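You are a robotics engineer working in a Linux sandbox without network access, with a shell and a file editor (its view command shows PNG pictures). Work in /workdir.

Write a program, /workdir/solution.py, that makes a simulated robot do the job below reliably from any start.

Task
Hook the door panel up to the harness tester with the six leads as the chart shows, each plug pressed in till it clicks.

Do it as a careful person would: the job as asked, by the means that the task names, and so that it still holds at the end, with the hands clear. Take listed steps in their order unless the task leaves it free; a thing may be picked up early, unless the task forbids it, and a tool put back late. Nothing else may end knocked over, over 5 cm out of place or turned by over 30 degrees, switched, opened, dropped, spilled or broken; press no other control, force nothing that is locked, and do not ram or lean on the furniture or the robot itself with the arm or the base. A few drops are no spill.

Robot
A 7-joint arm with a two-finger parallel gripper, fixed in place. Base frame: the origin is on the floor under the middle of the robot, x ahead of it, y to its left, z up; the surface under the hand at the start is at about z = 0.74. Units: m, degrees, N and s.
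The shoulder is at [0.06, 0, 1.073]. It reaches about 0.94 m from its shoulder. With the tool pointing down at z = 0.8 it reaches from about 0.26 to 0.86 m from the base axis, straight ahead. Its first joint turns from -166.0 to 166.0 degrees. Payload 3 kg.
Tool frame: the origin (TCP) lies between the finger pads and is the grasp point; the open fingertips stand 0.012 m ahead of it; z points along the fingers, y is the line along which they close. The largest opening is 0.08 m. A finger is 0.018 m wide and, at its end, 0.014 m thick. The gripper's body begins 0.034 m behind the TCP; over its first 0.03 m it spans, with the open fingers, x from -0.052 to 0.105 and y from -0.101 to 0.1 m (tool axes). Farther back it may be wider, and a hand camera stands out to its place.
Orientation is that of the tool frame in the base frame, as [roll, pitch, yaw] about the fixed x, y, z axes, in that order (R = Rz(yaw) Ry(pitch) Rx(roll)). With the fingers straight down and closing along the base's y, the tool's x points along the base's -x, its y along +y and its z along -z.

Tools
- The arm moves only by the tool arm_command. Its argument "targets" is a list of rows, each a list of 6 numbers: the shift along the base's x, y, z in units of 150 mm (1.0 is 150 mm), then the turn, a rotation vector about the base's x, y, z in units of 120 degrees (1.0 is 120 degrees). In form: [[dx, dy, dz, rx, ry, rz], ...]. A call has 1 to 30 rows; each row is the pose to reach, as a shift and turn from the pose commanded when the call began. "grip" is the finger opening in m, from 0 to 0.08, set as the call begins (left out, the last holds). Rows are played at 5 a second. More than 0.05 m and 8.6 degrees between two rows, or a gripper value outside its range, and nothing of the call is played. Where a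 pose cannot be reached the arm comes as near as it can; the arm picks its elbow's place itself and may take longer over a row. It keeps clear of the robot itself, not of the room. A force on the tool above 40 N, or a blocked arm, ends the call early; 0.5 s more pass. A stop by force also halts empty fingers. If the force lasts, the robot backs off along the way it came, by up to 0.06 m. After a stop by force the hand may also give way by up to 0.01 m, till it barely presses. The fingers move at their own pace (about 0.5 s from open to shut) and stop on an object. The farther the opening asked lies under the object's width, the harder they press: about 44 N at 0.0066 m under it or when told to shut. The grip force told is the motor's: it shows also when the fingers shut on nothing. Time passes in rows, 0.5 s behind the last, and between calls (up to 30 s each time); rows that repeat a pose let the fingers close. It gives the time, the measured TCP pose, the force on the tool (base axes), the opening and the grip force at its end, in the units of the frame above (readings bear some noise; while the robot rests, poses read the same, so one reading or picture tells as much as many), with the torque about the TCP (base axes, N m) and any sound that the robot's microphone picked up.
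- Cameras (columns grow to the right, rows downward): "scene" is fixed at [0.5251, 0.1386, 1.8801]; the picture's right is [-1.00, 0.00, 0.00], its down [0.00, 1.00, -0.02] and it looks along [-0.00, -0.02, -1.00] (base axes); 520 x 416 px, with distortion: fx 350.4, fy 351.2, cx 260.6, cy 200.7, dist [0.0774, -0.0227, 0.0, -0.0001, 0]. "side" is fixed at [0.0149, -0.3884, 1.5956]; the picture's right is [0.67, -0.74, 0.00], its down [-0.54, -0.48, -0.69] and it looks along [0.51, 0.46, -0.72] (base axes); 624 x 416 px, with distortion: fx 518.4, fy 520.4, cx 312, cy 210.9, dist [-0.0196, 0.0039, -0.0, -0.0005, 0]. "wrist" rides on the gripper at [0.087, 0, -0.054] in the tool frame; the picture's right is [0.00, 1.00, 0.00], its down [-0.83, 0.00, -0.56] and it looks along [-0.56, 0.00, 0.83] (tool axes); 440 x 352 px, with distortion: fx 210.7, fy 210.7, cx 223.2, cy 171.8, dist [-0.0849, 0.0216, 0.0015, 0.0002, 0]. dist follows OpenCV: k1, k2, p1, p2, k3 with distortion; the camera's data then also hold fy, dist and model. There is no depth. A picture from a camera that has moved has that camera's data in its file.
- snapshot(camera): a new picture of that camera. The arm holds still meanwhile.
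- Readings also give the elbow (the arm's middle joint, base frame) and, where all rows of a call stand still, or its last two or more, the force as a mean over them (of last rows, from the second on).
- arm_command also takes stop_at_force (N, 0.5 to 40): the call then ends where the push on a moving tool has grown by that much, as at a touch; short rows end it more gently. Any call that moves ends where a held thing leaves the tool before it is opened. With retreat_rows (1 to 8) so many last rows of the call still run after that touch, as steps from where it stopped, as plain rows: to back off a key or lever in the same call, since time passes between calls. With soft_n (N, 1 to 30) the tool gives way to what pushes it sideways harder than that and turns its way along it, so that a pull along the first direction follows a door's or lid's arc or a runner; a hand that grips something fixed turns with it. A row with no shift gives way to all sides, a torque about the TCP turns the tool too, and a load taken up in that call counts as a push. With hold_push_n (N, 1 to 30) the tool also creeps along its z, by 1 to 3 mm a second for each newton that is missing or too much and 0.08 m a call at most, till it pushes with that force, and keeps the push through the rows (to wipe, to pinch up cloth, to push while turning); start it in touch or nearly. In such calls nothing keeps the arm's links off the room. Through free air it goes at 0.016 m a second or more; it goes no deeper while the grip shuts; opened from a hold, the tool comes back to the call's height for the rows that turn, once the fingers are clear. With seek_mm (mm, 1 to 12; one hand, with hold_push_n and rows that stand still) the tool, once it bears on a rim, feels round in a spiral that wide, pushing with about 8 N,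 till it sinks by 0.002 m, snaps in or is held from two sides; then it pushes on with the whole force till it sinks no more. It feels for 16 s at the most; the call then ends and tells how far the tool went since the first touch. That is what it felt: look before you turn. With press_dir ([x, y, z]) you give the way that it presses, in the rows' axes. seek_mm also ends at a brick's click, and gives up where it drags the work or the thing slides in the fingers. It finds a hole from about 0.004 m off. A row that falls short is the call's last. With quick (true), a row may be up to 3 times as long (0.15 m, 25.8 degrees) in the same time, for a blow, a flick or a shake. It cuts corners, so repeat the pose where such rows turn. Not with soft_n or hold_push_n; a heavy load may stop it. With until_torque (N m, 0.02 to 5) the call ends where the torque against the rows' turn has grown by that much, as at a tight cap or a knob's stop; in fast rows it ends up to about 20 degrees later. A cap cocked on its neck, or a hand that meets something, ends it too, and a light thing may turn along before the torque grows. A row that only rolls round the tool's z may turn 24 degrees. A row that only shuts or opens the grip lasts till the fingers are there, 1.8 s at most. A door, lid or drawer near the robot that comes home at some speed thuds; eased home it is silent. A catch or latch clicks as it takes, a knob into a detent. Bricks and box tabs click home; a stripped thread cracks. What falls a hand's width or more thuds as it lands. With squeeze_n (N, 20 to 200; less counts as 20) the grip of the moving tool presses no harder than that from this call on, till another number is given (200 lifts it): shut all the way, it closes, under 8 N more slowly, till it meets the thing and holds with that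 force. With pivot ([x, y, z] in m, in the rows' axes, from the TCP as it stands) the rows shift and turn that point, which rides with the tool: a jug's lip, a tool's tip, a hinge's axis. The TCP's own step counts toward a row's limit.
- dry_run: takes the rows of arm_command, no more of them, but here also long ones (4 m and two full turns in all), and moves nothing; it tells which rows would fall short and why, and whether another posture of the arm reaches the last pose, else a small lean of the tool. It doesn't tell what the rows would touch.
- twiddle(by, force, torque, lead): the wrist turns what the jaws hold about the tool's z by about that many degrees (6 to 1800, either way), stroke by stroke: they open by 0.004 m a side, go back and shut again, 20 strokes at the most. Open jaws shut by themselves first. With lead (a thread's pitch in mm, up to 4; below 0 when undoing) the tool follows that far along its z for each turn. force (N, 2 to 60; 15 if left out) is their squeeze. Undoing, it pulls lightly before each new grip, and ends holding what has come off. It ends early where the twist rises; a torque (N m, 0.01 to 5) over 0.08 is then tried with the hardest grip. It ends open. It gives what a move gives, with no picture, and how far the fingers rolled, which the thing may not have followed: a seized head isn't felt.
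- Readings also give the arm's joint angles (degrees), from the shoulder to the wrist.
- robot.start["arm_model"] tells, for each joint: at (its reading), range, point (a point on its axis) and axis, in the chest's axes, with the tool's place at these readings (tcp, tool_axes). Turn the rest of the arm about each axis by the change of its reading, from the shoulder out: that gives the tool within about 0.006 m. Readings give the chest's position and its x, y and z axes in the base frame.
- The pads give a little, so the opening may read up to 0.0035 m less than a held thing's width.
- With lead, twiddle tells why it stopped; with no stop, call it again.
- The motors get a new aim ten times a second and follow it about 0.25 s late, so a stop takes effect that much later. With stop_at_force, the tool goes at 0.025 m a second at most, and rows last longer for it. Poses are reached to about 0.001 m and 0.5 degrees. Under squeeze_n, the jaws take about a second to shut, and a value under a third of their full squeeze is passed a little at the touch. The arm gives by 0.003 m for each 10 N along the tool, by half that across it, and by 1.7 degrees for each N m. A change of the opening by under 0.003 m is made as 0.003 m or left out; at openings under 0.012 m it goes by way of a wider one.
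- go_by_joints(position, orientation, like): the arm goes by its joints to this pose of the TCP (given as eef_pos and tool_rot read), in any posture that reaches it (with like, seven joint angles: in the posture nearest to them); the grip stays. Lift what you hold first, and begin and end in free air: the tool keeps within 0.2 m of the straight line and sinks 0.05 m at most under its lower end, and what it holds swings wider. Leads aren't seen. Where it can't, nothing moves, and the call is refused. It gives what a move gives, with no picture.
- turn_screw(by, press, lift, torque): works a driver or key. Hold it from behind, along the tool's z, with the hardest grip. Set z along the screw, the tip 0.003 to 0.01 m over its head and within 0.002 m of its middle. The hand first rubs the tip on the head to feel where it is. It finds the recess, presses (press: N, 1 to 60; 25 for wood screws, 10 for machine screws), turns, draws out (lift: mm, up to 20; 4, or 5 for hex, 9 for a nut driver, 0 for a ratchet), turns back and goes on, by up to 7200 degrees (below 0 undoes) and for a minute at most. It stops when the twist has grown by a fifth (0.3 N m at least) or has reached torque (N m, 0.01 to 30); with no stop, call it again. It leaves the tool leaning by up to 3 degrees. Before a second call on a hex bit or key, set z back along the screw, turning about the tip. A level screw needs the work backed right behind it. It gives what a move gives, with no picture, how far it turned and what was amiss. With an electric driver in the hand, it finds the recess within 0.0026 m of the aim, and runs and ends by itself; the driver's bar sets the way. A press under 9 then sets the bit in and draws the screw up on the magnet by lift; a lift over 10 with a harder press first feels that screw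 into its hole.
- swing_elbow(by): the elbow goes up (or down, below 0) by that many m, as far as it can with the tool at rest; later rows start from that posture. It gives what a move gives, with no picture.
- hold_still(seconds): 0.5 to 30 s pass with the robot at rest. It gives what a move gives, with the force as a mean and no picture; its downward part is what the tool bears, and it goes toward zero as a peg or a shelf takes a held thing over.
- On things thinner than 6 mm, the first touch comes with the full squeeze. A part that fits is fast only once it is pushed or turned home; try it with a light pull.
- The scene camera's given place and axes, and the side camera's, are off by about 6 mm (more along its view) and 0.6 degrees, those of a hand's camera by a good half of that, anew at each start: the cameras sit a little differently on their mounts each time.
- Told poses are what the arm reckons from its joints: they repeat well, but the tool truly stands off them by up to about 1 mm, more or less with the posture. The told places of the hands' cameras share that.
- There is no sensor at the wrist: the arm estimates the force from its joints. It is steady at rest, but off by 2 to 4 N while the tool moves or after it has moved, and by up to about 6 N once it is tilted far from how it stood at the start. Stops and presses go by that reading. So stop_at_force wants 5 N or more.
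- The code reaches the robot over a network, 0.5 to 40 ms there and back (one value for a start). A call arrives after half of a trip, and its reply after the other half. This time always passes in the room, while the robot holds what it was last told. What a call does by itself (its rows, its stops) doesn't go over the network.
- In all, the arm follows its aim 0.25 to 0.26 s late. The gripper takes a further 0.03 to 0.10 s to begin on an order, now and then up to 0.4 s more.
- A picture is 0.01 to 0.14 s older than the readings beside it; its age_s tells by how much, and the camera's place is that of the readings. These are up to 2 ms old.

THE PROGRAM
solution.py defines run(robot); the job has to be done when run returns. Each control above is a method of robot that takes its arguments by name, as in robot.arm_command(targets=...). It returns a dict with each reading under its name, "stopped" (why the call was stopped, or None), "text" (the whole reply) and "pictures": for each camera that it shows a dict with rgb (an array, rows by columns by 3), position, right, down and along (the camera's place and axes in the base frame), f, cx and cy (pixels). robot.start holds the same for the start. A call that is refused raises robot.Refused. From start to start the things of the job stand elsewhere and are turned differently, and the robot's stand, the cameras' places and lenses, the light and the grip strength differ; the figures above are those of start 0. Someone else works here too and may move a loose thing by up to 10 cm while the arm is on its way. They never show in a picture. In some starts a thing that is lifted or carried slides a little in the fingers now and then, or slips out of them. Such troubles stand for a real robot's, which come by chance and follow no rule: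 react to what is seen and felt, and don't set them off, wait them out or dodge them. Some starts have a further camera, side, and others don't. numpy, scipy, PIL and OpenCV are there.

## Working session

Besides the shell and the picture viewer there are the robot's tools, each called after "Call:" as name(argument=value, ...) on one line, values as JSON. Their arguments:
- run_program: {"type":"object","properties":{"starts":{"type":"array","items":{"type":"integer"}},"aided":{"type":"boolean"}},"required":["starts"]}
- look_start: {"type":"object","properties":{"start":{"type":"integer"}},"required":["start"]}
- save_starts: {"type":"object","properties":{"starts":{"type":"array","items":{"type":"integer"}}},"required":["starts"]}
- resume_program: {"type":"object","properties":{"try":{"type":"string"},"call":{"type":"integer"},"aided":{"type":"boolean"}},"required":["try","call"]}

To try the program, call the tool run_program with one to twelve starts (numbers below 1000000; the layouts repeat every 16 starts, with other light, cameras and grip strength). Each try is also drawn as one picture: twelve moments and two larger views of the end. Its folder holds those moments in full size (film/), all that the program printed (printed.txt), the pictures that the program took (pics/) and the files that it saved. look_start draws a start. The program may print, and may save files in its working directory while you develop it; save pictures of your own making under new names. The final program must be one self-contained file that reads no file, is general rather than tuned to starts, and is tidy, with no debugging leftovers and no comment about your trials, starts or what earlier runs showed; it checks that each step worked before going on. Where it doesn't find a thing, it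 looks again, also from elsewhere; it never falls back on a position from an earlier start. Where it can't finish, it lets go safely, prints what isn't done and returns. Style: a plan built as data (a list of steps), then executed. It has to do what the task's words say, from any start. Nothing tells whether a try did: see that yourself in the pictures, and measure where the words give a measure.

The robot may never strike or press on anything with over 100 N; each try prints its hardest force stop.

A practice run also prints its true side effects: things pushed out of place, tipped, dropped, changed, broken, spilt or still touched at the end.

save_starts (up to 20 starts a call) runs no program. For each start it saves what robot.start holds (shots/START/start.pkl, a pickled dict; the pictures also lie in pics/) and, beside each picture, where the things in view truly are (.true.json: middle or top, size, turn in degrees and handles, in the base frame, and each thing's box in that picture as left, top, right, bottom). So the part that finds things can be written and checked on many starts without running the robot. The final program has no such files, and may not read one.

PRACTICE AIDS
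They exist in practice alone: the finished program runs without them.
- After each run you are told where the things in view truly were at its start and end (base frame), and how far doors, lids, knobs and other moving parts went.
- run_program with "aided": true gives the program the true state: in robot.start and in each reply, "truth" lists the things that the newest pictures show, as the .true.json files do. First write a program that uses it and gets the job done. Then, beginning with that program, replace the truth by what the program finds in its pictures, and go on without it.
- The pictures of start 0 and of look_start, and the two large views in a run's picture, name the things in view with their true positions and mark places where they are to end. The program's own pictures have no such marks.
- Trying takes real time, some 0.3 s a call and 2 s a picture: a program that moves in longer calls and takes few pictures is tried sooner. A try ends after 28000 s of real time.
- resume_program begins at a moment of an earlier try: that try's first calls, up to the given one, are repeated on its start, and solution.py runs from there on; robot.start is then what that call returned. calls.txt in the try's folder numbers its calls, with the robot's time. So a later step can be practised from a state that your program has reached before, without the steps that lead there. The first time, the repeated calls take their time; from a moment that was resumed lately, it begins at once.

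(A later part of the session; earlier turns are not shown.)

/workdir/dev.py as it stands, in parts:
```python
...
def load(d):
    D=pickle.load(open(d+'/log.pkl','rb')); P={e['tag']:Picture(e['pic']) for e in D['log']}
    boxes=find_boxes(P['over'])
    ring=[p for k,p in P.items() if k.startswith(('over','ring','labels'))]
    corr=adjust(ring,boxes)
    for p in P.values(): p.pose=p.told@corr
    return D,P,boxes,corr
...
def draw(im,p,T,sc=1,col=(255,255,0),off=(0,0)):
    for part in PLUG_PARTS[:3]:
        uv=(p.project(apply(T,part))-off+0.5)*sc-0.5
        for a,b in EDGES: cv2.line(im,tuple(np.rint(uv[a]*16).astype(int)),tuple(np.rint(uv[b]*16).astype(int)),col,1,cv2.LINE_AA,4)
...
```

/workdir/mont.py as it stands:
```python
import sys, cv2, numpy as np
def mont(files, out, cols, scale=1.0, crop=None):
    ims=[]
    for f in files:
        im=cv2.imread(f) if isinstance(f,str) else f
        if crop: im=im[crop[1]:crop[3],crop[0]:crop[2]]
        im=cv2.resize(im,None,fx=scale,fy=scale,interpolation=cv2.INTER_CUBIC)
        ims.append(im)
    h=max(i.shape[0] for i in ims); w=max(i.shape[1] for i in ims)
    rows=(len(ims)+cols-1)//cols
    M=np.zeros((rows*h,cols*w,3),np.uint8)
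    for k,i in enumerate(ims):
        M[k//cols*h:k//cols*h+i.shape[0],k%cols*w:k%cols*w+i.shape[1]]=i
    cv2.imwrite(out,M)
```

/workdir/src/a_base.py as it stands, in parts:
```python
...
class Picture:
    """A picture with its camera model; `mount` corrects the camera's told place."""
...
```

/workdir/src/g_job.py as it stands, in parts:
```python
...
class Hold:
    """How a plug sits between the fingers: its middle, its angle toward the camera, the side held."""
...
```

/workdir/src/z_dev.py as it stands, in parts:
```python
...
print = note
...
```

```bash
cd /workdir; for d in runs/011*; do echo $d; cat $d/notes.txt; done
```

```text
runs/011_start0
[('yellow', 0, 2), ('red', 1, 0), ('white', 2, 4), ('blue', 3, 1), ('green', 4, 5), ('orange', 5, 3)] {'yellow': [0.31, 0.04], 'white': [-0.25, 0.11], 'blue': [0.26, 0.23], 'orange': [0.23, 0.0], 'red': [-0.27, -0.08], 'green': [-0.32, 0.03]}
== yellow panel 2 call 23
  grasp@27 plug [0.31  0.017] h 7.5 head -171 pitch 0 xup 1.00 | hold 0.6 12.4 60 wide 1 lean 30 open 0.027 of 2
  hold@34 x 3.2 z 9.7 ang 49.0 wide 1 score 0.82 | est c [ 6.9 13. ] tilt 79 | true ([5.4, -0.6, 15.8], 90)
  hold@39 x -6.0 z 14.3 ang 17.3 wide 1 score 0.77 | est c [-4.5 19.1] tilt 17 | true ([-7.1, 0.0, 19.5], 16)
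  hold@45 x -4.6 z 12.9 ang 18.0 wide 1 score 0.22 | est c [-3.  17.7] tilt 1 | true ([-6.0, 0.1, 19.0], 1)
call 47 F [-0.8  0.8  1.6] stopped in row 5: it sank and bears again, or is held from two sides; the commanded pose is now the measured one {'the tool went since the first touch': [-0.0057, 0.0008, -0.0125], 'heard': 'snap', 'stopped in row 5': 'it sank and bears again, or is held from two sides; the commanded pose is now the measured one'}
  pressed 14.4 mm deep, click True [ -0.6  -6.  -14.4]
== yellow tester 0 call 50
  grasp@54 plug [-0.254  0.038] h 17.6 head -166 pitch -34 xup 0.62 | hold -4.6 5.7 -60 wide 1 lean 17 open 0.031 of 1
  hold@61 x 1.9 z 1.1 ang -59.5 wide 1 score 0.36 | est c [-2.4  3.7] tilt 55 | true ([-11.3, 1.3, 8.5], 55)
call 63 F [-2.1 -8.8  4.4] None {}
  hold@66 x 10.1 z 5.6 ang -25.8 wide 1 score 0.47 | est c [ 7.9 10.1] tilt 26 | true ([2.3, 0.9, 3.8], 90)
  hold@71 x 11.7 z 4.2 ang -26.1 wide 1 score 0.46 | est c [9.5 8.7] tilt 26 | true ([2.2, 1.0, 3.3], 90)
  hold@76 x 16.2 z 1.9 ang -36.7 wide 1 score 0.43 | est c [13.2  5.9] tilt 37 | true ([2.0, 0.4, 3.6], 90)
 recent call last):
  File "solution.py", line 1161, in run
    note('==', colour, 'tester', t, 'call', spy.n); job.plug_in(colour, job.bench.tester, t)
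                                                    ~~~~~~~~~~~^^^^^^^^^^^^^^^^^^^^^^^^^^^^^
  File "solution.py", line 1098, in plug_in
    self.carry(shifted(self.insertion(box, index, anchor), Z * 0.05), anchor, CRUISE_Z - 0.02)
                       ~~~~~~~~~~~~~~^^^^^^^^^^^^^^^^^^^^
  File "solution.py", line 1041, in insertion
    raise Trouble("the hand has no room at the socket")
<run_path>.Trouble: the hand has no room at the socket

runs/011_start10
[('yellow', 0, 2), ('red', 1, 0), ('white', 2, 4), ('blue', 3, 1), ('green', 4, 5), ('orange', 5, 3)] {'yellow': [0.25, -0.05], 'white': [-0.28, 0.12], 'blue': [0.12, 0.28], 'orange': [0.27, 0.04], 'red': [-0.31, -0.04], 'green': [-0.34, 0.05]}
== yellow panel 2 call 23
  grasp@27 plug [ 0.258 -0.072] h 7.5 head -164 pitch 0 xup 1.00 | hold 0.6 12.4 60 wide 1 lean 30 open 0.027 of 2
  hold@34 x 3.7 z 9.2 ang 51.3 wide 1 score 0.81 | est c [ 7.6 12.3] tilt 82 | true ([5.4, 0.2, 15.1], 90)
  hold@39 x -5.6 z 13.8 ang 12.4 wide 1 score 0.85 | est c [-4.5 18.7] tilt 13 | true ([-5.2, 0.2, 19.3], 18)
  hold@45 x -3.5 z 10.6 ang 15.3 wide 1 score 0.51 | est c [-2.2 15.5] tilt 3 | true ([-6.0, 0.8, 18.9], 5)
call 47 F [1.6 0.  2.4] stopped in row 5: it sank and bears again, or is held from two sides; the commanded pose is now the measured one {'the tool went since the first touch': [-0.0059, 0.0006, -0.0117], 'heard': 'snap', 'stopped in row 5': 'it sank and bears again, or is held from two sides; the commanded pose is now the measured one'}
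  pressed 11.2 mm deep, click True [ -0.4  -6.  -11.2]
== yellow tester 0 call 50
  grasp@54 plug [-0.259  0.06 ] h 18.8 head -171 pitch -43 xup 0.72 | hold -4.3 5.9 -50 wide 1 lean 7 open 0.027 of 1
  hold@61 x -2.4 z 4.1 ang -48.6 wide 1 score 0.42 | est c [-6.1  7.4] tilt 46 | true ([-8.6, -0.4, 8.0], 46)
  hold@67 x 3.8 z 9.9 ang -10.4 wide 1 score 0.65 | est c [ 2.9 14.8] tilt 10 | true ([4.2, 0.0, 12.9], 11)
  hold@70 x 3.5 z 9.7 ang -14.0 wide 1 score 0.47 | est c [ 2.3 14.6] tilt 4 | true ([4.0, 0.2, 12.5], 1)
call 72 F [0.6 3.  6.3] None {'the tool went since the first touch': [-0.0006, 0.009, -0.0005]}
  pressed 3.9 mm deep, click False [-9.6 -0.2 -3.9]
Traceback (most recent call last):
  File "solution.py", line 1161, in run
    note('==', colour, 'tester', t, 'call', spy.n); job.plug_in(colour, job.bench.tester, t)
                                                    ~~~~~~~~~~~^^^^^^^^^^^^^^^^^^^^^^^^^^^^^
  File "solution.py", line 1099, in plug_in
    self.press_home(colour, box, index, toward)
    ~~~~~~~~~~~~~~~^^^^^^^^^^^^^^^^^^^^^^^^^^^^
  File "solution.py", line 1078, in press_home
    raise Trouble("no click")
<run_path>.Trouble: no click
```

```bash
cd /workdir && cat > show.py <<'E'
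# usage: show.py rundir from_call to_call [cols scale]   -> v/show.png
from dev import *
d=glob.glob('runs/'+sys.argv[1])[0]; a,b=int(sys.argv[2]),int(sys.argv[3])
cols=int(sys.argv[4]) if len(sys.argv)>4 else 4; sc=float(sys.argv[5]) if len(sys.argv)>5 else 1.0
only=sys.argv[6] if len(sys.argv)>6 else None
D=pickle.load(open(d+'/log.pkl','rb')); L=D['log']; ims=[]
for i,e in enumerate(L):
    if e['kind']!='pic' or not a<=e['n']<=b: continue
    if only and not any(o in ' '.join(e['stack']+[e['cam']]) for o in only.split(',')): continue
    p=Picture(e['pic'],D['corr'] if e['cam']=='wrist' else np.eye(4))
    im=cv2.resize(p.rgb[...,::-1].astype(np.uint8),None,fx=sc,fy=sc,interpolation=cv2.INTER_CUBIC)
    for f in L[i+1:i+6]:
        if f['kind']=='hold' and f['n']==e['n']: draw(im,p,e['pose']@Hold(*f['hold']).pose,sc)
        if f['kind']=='plugs' and f['n']-e['n']<=2:
            for T in f['plugs']: draw(im,p,T,sc)
    cv2.putText(im,'%d %s'%(e['n'],' '.join(s for s in e['stack'] if s not in('snap','view','run'))[-40:]),(3,12),0,0.45,(0,255,255),1); ims.append(im)
mont(ims,'v/show.png',cols,1); print(len(ims))
E
python show.py 011_start0 24 100 4 1.1
```

```text
16
```

View /workdir/v/show.png

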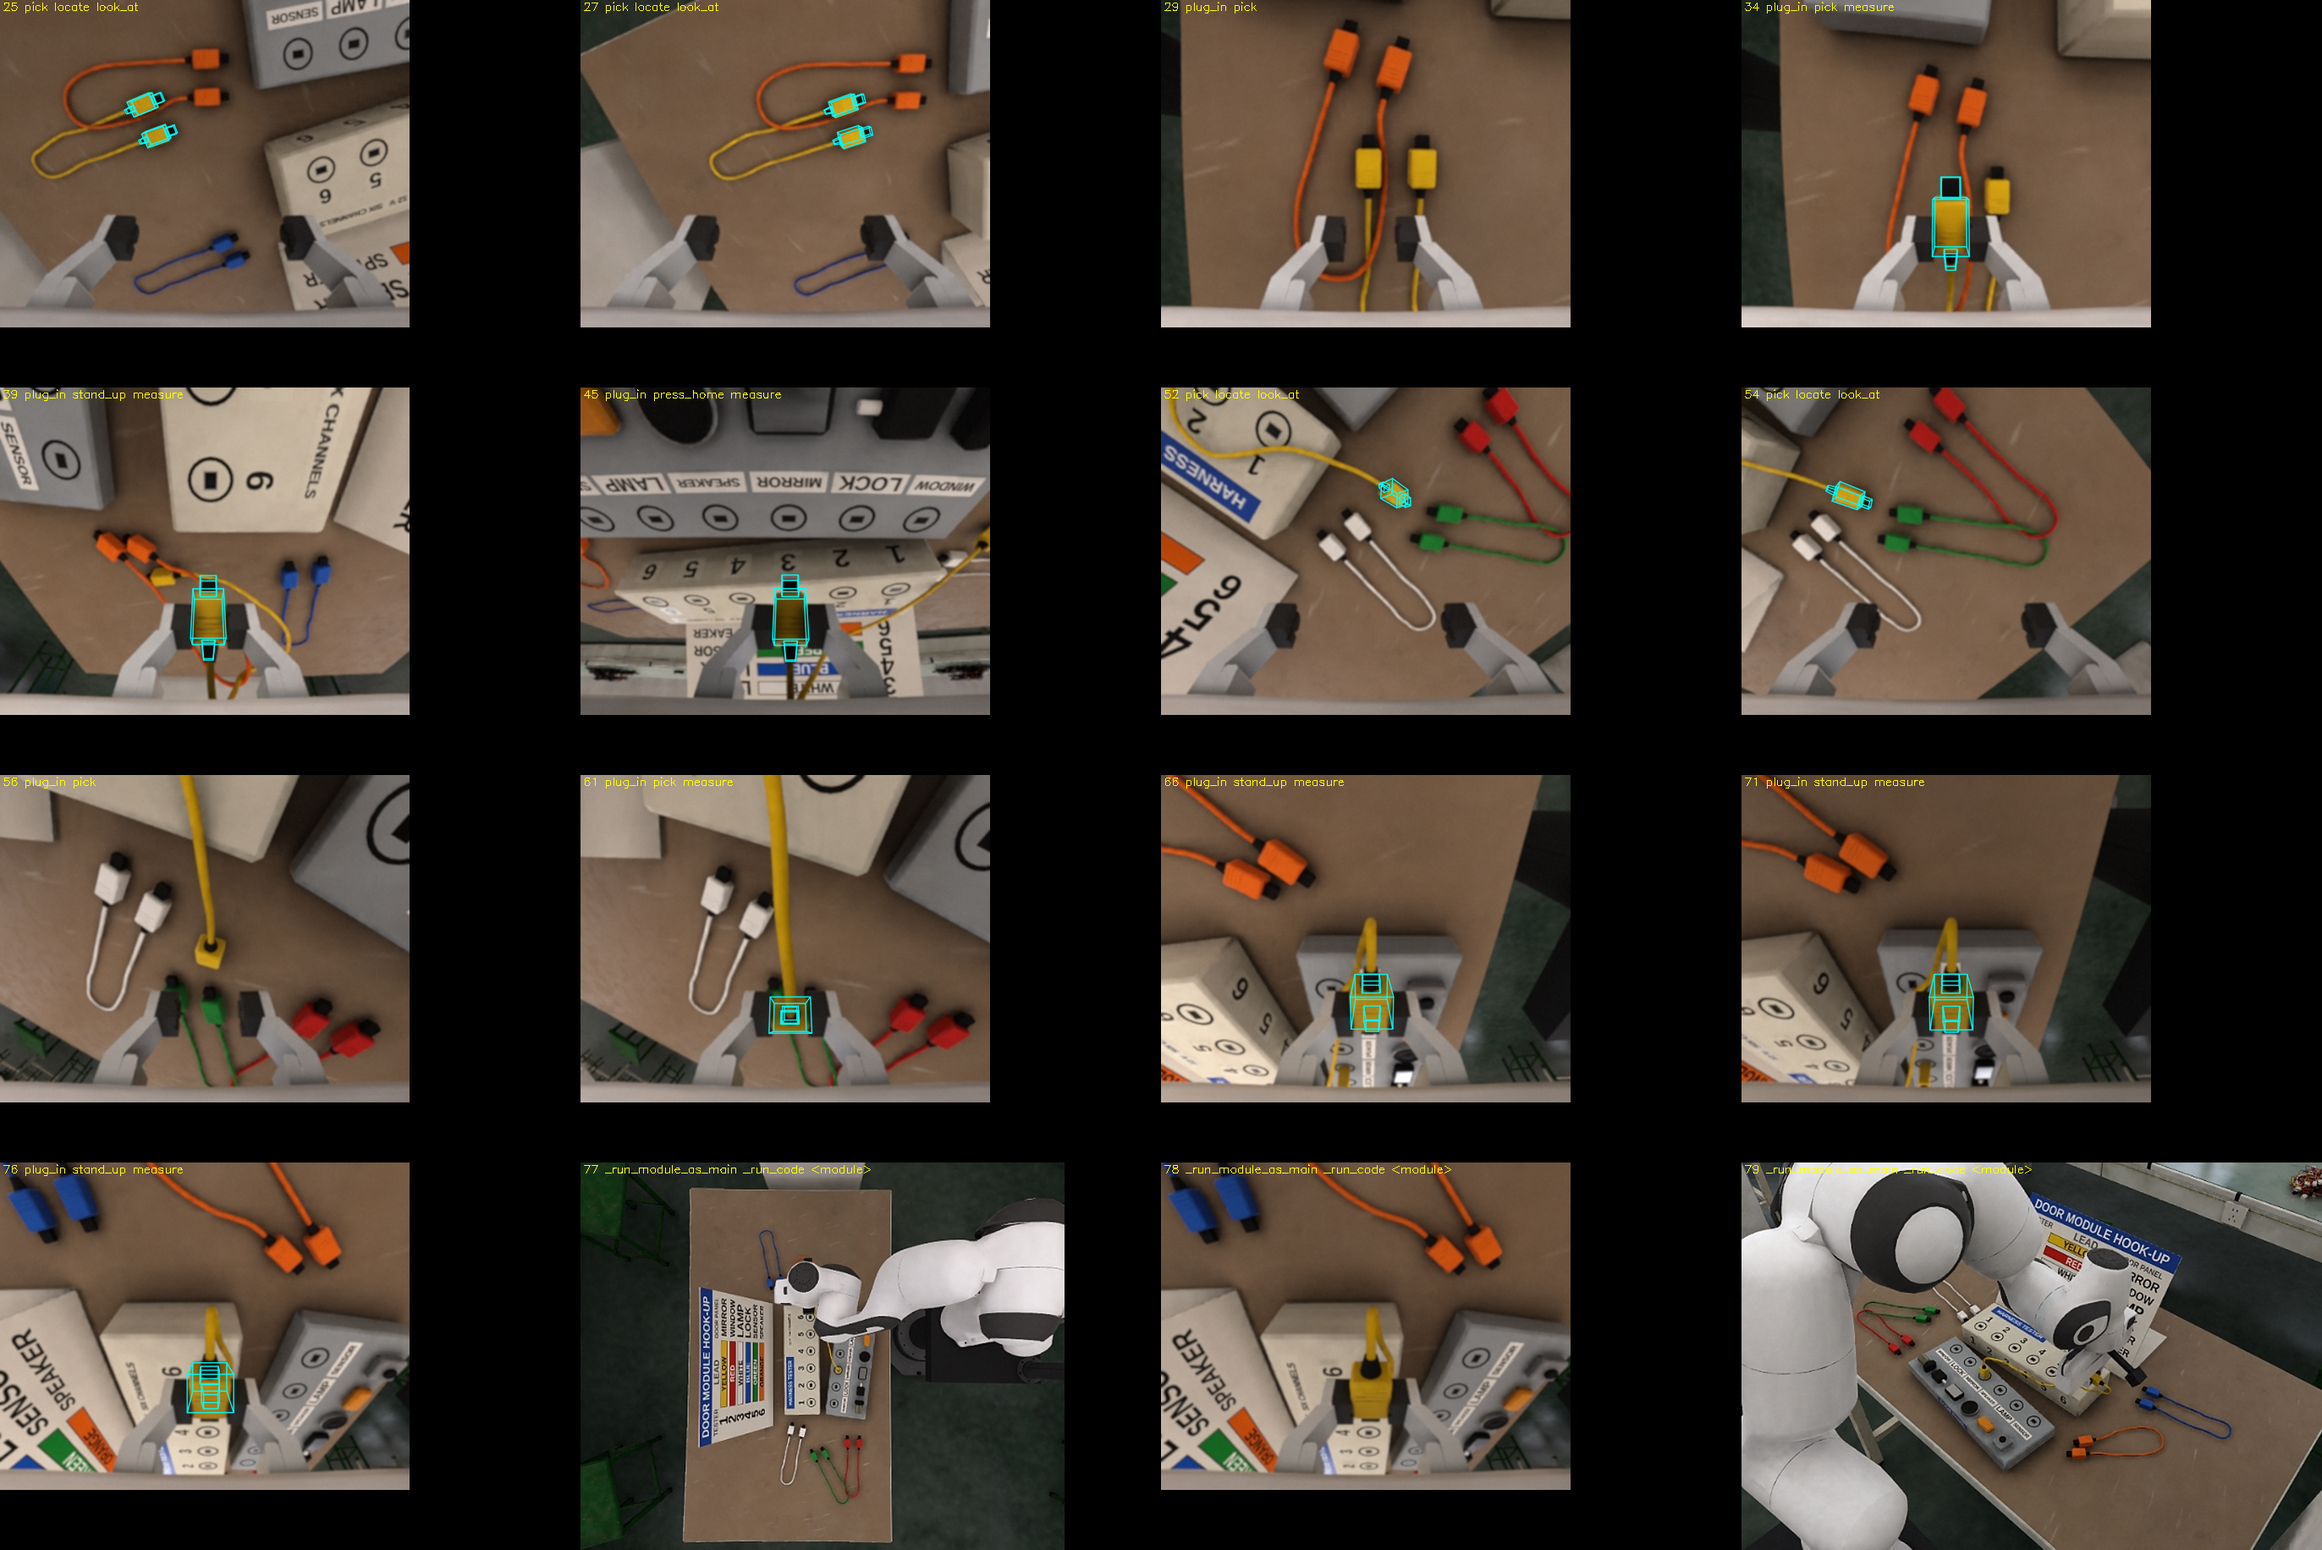

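```bash
cd /workdir && python show.py 011_start10 34 100 4 1.0 wrist && sed -n 68,76p runs/011_start10/calls.txt | cut -c1-400
```

```text
10
68 130.0 s arm_command
69 130.9 s arm_command
70 130.9 s snapshot
71 132.3 s arm_command
72 142.7 s arm_command
73 142.7 s snapshot
74 142.7 s snapshot
75 142.7 s snapshot
```

View /workdir/v/show.png

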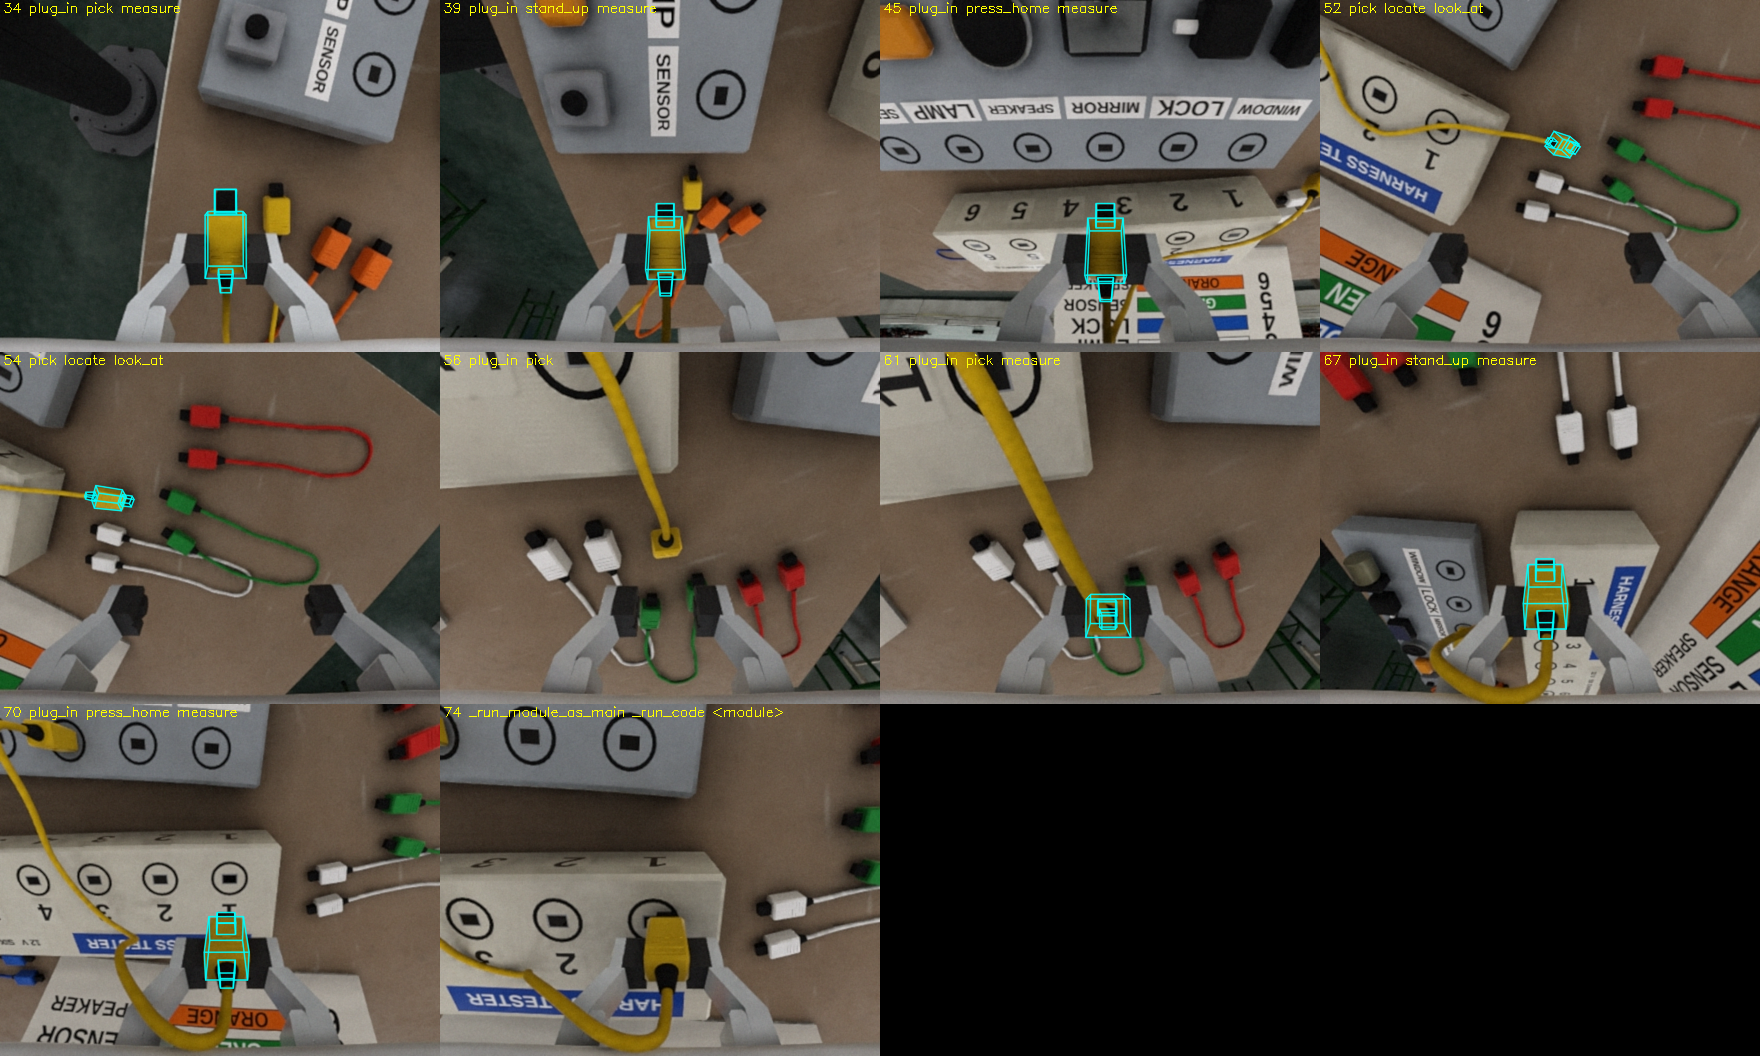

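```bash
cd /workdir && ls && wc -l src/*.py && cat src/a_base.py src/b_arm.py
```

```text
build.sh
dev.py
geo.py
last.py
lib0.py
mont.py
old_collect.py
pics
runs
shots
show.py
solution.py
src
start0
t_adj.py
t_chart.py
t_chart0.py
t_col.py
t_dim.py
t_plug.py
t_rows.py
v
  178 src/a_base.py
  108 src/b_arm.py
   58 src/c_boxes.py
   83 src/d_chart.py
  201 src/e_plugs.py
   73 src/f_bench.py
  399 src/g_job.py
   53 src/z_dev.py
   12 src/zz_run.py
 1165 total
"""Hook the door panel up to the harness tester with six leads, as the chart shows."""
import itertools

import cv2
import numpy as np
from scipy.optimize import least_squares, linear_sum_assignment, minimize
from scipy.spatial.transform import Rotation

# Sizes of the parts, in m.
TABLE_Z = 0.74
PITCH = 0.055                       # from socket to socket
RING = 0.0135                       # radius of the dark ring round a socket
SOCKET_X = (np.arange(6) - 2.5) * PITCH
BOX_END = 0.175                     # half length of either box
HEIGHT = {"tester": 0.060, "panel": 0.034}
DEPTH = {"tester": (-0.028, 0.084), "panel": (-0.106, 0.026)}   # about the socket row

X, Y, Z = np.eye(3)
DOWN = np.diag([-1.0, 1.0, -1.0])


class Trouble(Exception):
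    """A step did not work; the message says what was seen or felt."""


# ---------------------------------------------------------------- geometry

def turn(axis, degrees):
    return Rotation.from_rotvec(np.asarray(axis, float) * degrees, degrees=True).as_matrix()


def frame(position=(0, 0, 0), rotation=np.eye(3)):
    pose = np.eye(4)
    pose[:3, :3], pose[:3, 3] = rotation, position
    return pose


def nudge(six):
    """The frame of a shift (m) and a rotation vector (rad)."""
    return frame(six[:3], cv2.Rodrigues(np.array(six[3:6], float))[0])


def apply(pose, points):
    return np.asarray(points, float) @ pose[:3, :3].T + pose[:3, 3]


def inverse(pose):
    return frame(-pose[:3, :3].T @ pose[:3, 3], pose[:3, :3].T)


def shifted(pose, by):
    return frame(pose[:3, 3] + by, pose[:3, :3])


def unit(vector):
    return vector / np.linalg.norm(vector)


def heading(vector):
    return np.degrees(np.arctan2(vector[1], vector[0]))


def wrap(degrees, low=-180.0):
    return (degrees - low) % 360.0 + low


def angle_between(a, b):
    return np.degrees(np.arccos(np.clip(unit(a) @ unit(b), -1, 1)))


def hand(position, facing, tilt=0.0):
    """A tool pose whose camera looks toward the heading `facing`; tilt > 0 raises the camera."""
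    return frame(position, turn(Z, facing) @ turn(Y, tilt) @ DOWN)


def plane_points(pose, xs, ys):
    """A grid of points in a frame's x-y plane, rows along ys."""
    x, y = np.meshgrid(xs, ys)
    return apply(pose, np.stack([x, y, np.zeros_like(x)], -1))


# ---------------------------------------------------------------- pictures

class Picture:
    """A picture with its camera model; `mount` corrects the camera's told place."""

    def __init__(self, data, mount=np.eye(4)):
        self.rgb = np.asarray(data["rgb"], np.float32)
        self.grey = self.rgb.mean(2)
        axes = Rotation.from_matrix(np.array([data["right"], data["down"], data["along"]]).T)
        self.told = frame(data["position"], axes.as_matrix())
        self.pose = self.told @ mount
        self.focal = np.array([data["f"], data.get("fy", data["f"])])
        self.centre = np.array([data["cx"], data["cy"]])
        self.dist = np.array(data.get("dist", np.zeros(5)), float)

    def project(self, points, pose=None):
        local = apply(inverse(self.pose if pose is None else pose), points)
        depth = np.maximum(local[..., 2], 1e-3)
        x, y = np.clip(local[..., 0] / depth, -9, 9), np.clip(local[..., 1] / depth, -9, 9)
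        k1, k2, p1, p2, k3 = self.dist
        r2 = np.minimum(x * x + y * y, 3.0)
        radial = 1 + r2 * (k1 + r2 * (k2 + r2 * k3))
        u = x * radial + 2 * p1 * x * y + p2 * (r2 + 2 * x * x)
        v = y * radial + 2 * p2 * x * y + p1 * (r2 + 2 * y * y)
        return np.stack([u, v], -1) * self.focal + self.centre

    def rays(self, pixels):
        matrix = np.array([[self.focal[0], 0, self.centre[0]],
                           [0, self.focal[1], self.centre[1]], [0, 0, 1]])
        flat = cv2.undistortPointsIter(np.array(pixels, float).reshape(-1, 1, 2), matrix,
                                       self.dist, None, None, (3, 20, 1e-9)).reshape(-1, 2)
        rays = np.c_[flat, np.ones(len(flat))] @ self.pose[:3, :3].T
        return rays / np.linalg.norm(rays, axis=1, keepdims=True)

    def sample(self, image, points, outside=0.0):
        """An image of this picture's size, read where a 2-D array of points shows."""
        pixels = self.project(points).astype(np.float32)
        return cv2.remap(image, pixels[..., 0], pixels[..., 1], cv2.INTER_LINEAR,
                         borderValue=(outside,) * 3)


# ---------------------------------------------------------------- the two boxes

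class Box:
    """A box with six sockets. Its frame: on the top amid the row, x to the right, y away."""

    def __init__(self, name, x, y, z, yaw):
        self.name = name
        self.place = np.array([x, y, z, yaw], float)

    @property
    def pose(self):
        return frame(self.place[:3], turn(Z, self.place[3]))

    @property
    def sockets(self):
        return apply(self.pose, np.outer(SOCKET_X, X))

    @property
    def away(self):
        return self.place[3] + 90


def ring_pattern(step, blur, reach):
    """How a socket looks from above: a dark ring round a dark hole."""
    count = int(round(reach / step))
    fine = (np.arange((2 * count + 1) * 5) - (5 * count + 2)) * step / 5
    radius = np.hypot(*np.meshgrid(fine, fine))
    light = 1.0 - (np.abs(radius - RING + 0.0008) < 0.0009) - (radius < 0.0048)
    light = cv2.GaussianBlur(light.astype(np.float32), (0, 0), blur / step * 5)
    return np.ascontiguousarray(light[2::5, 2::5])


def socket_rows(picture, name):
    """Rows of six sockets at the height of the named box, best first, as (score, Box, light)."""
    step, z = 0.002, TABLE_Z + HEIGHT[name]
    xs, ys = np.arange(0.1, 0.9, step), np.arange(-0.7, 0.7, step)
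    top = picture.sample(picture.grey, plane_points(frame(Z * z), xs, ys))
    pixel = (picture.pose[2, 3] - z) / picture.focal[0]
    pattern = ring_pattern(step, 0.7 * pixel, 0.018)
    half = len(pattern) // 2
    padded = cv2.copyMakeBorder(top, half, half, half, half, cv2.BORDER_REPLICATE)
    match = cv2.matchTemplate(padded, pattern, cv2.TM_CCOEFF_NORMED)
    mean = cv2.blur(top, (15, 15))
    match[cv2.blur(top * top, (15, 15)) - mean ** 2 < (0.06 * mean) ** 2 + 4] = 0
    peaks = np.argwhere((match == cv2.dilate(match, np.ones((9, 9)))) & (match > 0.4))
    peaks = peaks[np.argsort(-match[tuple(peaks.T)])[:80]]
    near = cv2.dilate(match, np.ones((3, 3)))
    rows = []
    for a, b in itertools.combinations(peaks, 2):
        if abs(np.linalg.norm(a - b) * step / (5 * PITCH) - 1) < 0.03:
            cells = tuple(np.rint(np.linspace(a, b, 6)).astype(int).T)
            middle = np.array([xs[0], ys[0]]) + (a + b)[::-1] / 2 * step
            yaw = wrap(heading((b - a)[::-1]) - heading(middle), -180) % 180 - 180 + heading(middle)
            score = (near[cells].mean() + near[cells].min()) / 2
            rows.append((score, Box(name, *middle, z, yaw), np.median(mean[cells])))
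    return sorted(rows, key=lambda row: -row[0])


# ---------------------------------------------------------------- the arm

class Arm:
    """Moves the tool and keeps the newest readings."""

    def __init__(self, robot):
        self.robot, self.state = robot, robot.start
        self.model = robot.start["arm_model"]
        self.chest = frame(robot.start["chest position"], np.array(robot.start["chest axes"]).T)
        self.correction = np.eye(4)
        self.told_mount = inverse(self.pose) @ Picture(robot.start["pictures"]["wrist"]).told

    @property
    def pose(self):
        rotation = Rotation.from_euler("xyz", self.state["tool_rot"], degrees=True)
        return frame(self.state["eef_pos"], rotation.as_matrix())

    @property
    def position(self):
        return self.pose[:3, 3]

    @property
    def force(self):
        return np.array(self.state.get("mean force", self.state["contact_force"]), float)

    def snap(self, camera="wrist"):
        data = self.robot.snapshot(camera=camera)["pictures"][camera]
        return Picture(data, self.correction if camera == "wrist" else np.eye(4))

    def viewpoint(self, target, distance, facing, tilt):
        """The tool pose that has the target in the clear part of the hand's picture."""
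        camera = hand((0, 0, 0), facing, tilt) @ self.told_mount
        return hand(target - apply(camera, unit(Z - 0.2 * Y) * distance), facing, tilt)

    def forward(self, joints):
        """The tool pose at these joint angles, and its Jacobian."""
        pose, axes, points = self.chest, [], []
        for axis, point, change in zip(self.model["axis"], self.model["point"],
                                       joints - np.array(self.model["at"])):
            axes.append(pose[:3, :3] @ axis)
            points.append(apply(pose, point))
            spin = cv2.Rodrigues(np.radians(change) * np.array(axis))[0]
            pose = pose @ frame(point - spin @ point, spin)
        pose = pose @ frame(self.model["tcp"], np.array(self.model["tool_axes"]).T)
        return pose, np.vstack([np.cross(axes, pose[:3, 3] - np.array(points)).T, np.transpose(axes)])

    def posture(self, pose):
        """Joint angles for a pose with the elbow up, or None where there are none."""
        azimuth, facing, _ = self.parts(pose)
        joints = np.array([azimuth, 20, 0, 115, 0, 45, azimuth - facing])
        for _ in range(30):
            now, jacobian = self.forward(joints)
            error = np.r_[pose[:3, 3] - now[:3, 3],
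                          cv2.Rodrigues(pose[:3, :3] @ now[:3, :3].T)[0].ravel()]
            if np.abs(error).max() < 1e-3:
                low, high = np.array(self.model["range"]).T
                return joints if np.all((joints > low + 4) & (joints < high - 4)) else None
            scaled = jacobian * [1, 1, 0.5, 1, 0.5, 1, 1]
            step = scaled.T @ np.linalg.solve(scaled @ scaled.T + 1e-4 * np.eye(6), error)
            step = np.degrees(step) * [1, 1, 0.5, 1, 0.5, 1, 1]
            joints = joints + step * min(1.0, 20 / np.abs(step).max())
        return None

    @staticmethod
    def parts(pose):
        """A pose's azimuth, its facing within the wrist's range, and its lean."""
        azimuth = heading(pose[:3, 3])
        upright = Rotation.from_matrix(pose[:3, :3] @ DOWN)
        _, _, z, w = upright.as_quat()
        facing = wrap(2 * np.degrees(np.arctan2(z, w)), azimuth - 135)
        lean = (Rotation.from_matrix(turn(Z, -facing)) * upright).as_rotvec(degrees=True)
        return azimuth, facing, lean

    def line(self, start, goal, step=0.04):
        """Poses from start to goal that turn the way the wrist can."""
        (_, facing0, lean0), (_, facing1, lean1) = self.parts(start), self.parts(goal)
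        swing = np.hypot(facing1 - facing0, np.linalg.norm(lean1 - lean0))
        count = int(max(np.linalg.norm(goal[:3, 3] - start[:3, 3]) / step, swing / 7.5)) + 1
        return [frame(start[:3, 3] + share * (goal[:3, 3] - start[:3, 3]),
                      turn(Z, facing0 + share * (facing1 - facing0))
                      @ turn(lean0 + share * (lean1 - lean0), 1.0) @ DOWN)
                for share in np.arange(1, count + 1) / count]

    def play(self, poses, **options):
        """Run through the poses; returns why the arm stopped early, or None."""
        while poses:
            start, rows = self.pose, []
            for pose in poses[:30]:
                spin = Rotation.from_matrix(pose[:3, :3] @ start[:3, :3].T).as_rotvec(degrees=True)
                if np.linalg.norm(spin) > 165 and rows:
                    break
                rows.append([*((pose[:3, 3] - start[:3, 3]) / 0.15).tolist(), *(spin / 120).tolist()])
            self.state = self.robot.arm_command(targets=rows, **options)
            poses = poses[len(rows):]
            if self.state["stopped"]:
                return self.state["stopped"]
            if poses and np.linalg.norm(self.position - start[:3, 3] - np.array(rows[-1][:3]) * 0.15) > 0.006:
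                return "fell short"
        return None

    def go(self, *goals, step=0.04, **options):
        poses, start = [], self.pose
        for goal in goals:
            poses += self.line(start, goal, step)
            start = goal
        return self.play(poses, **options)
```

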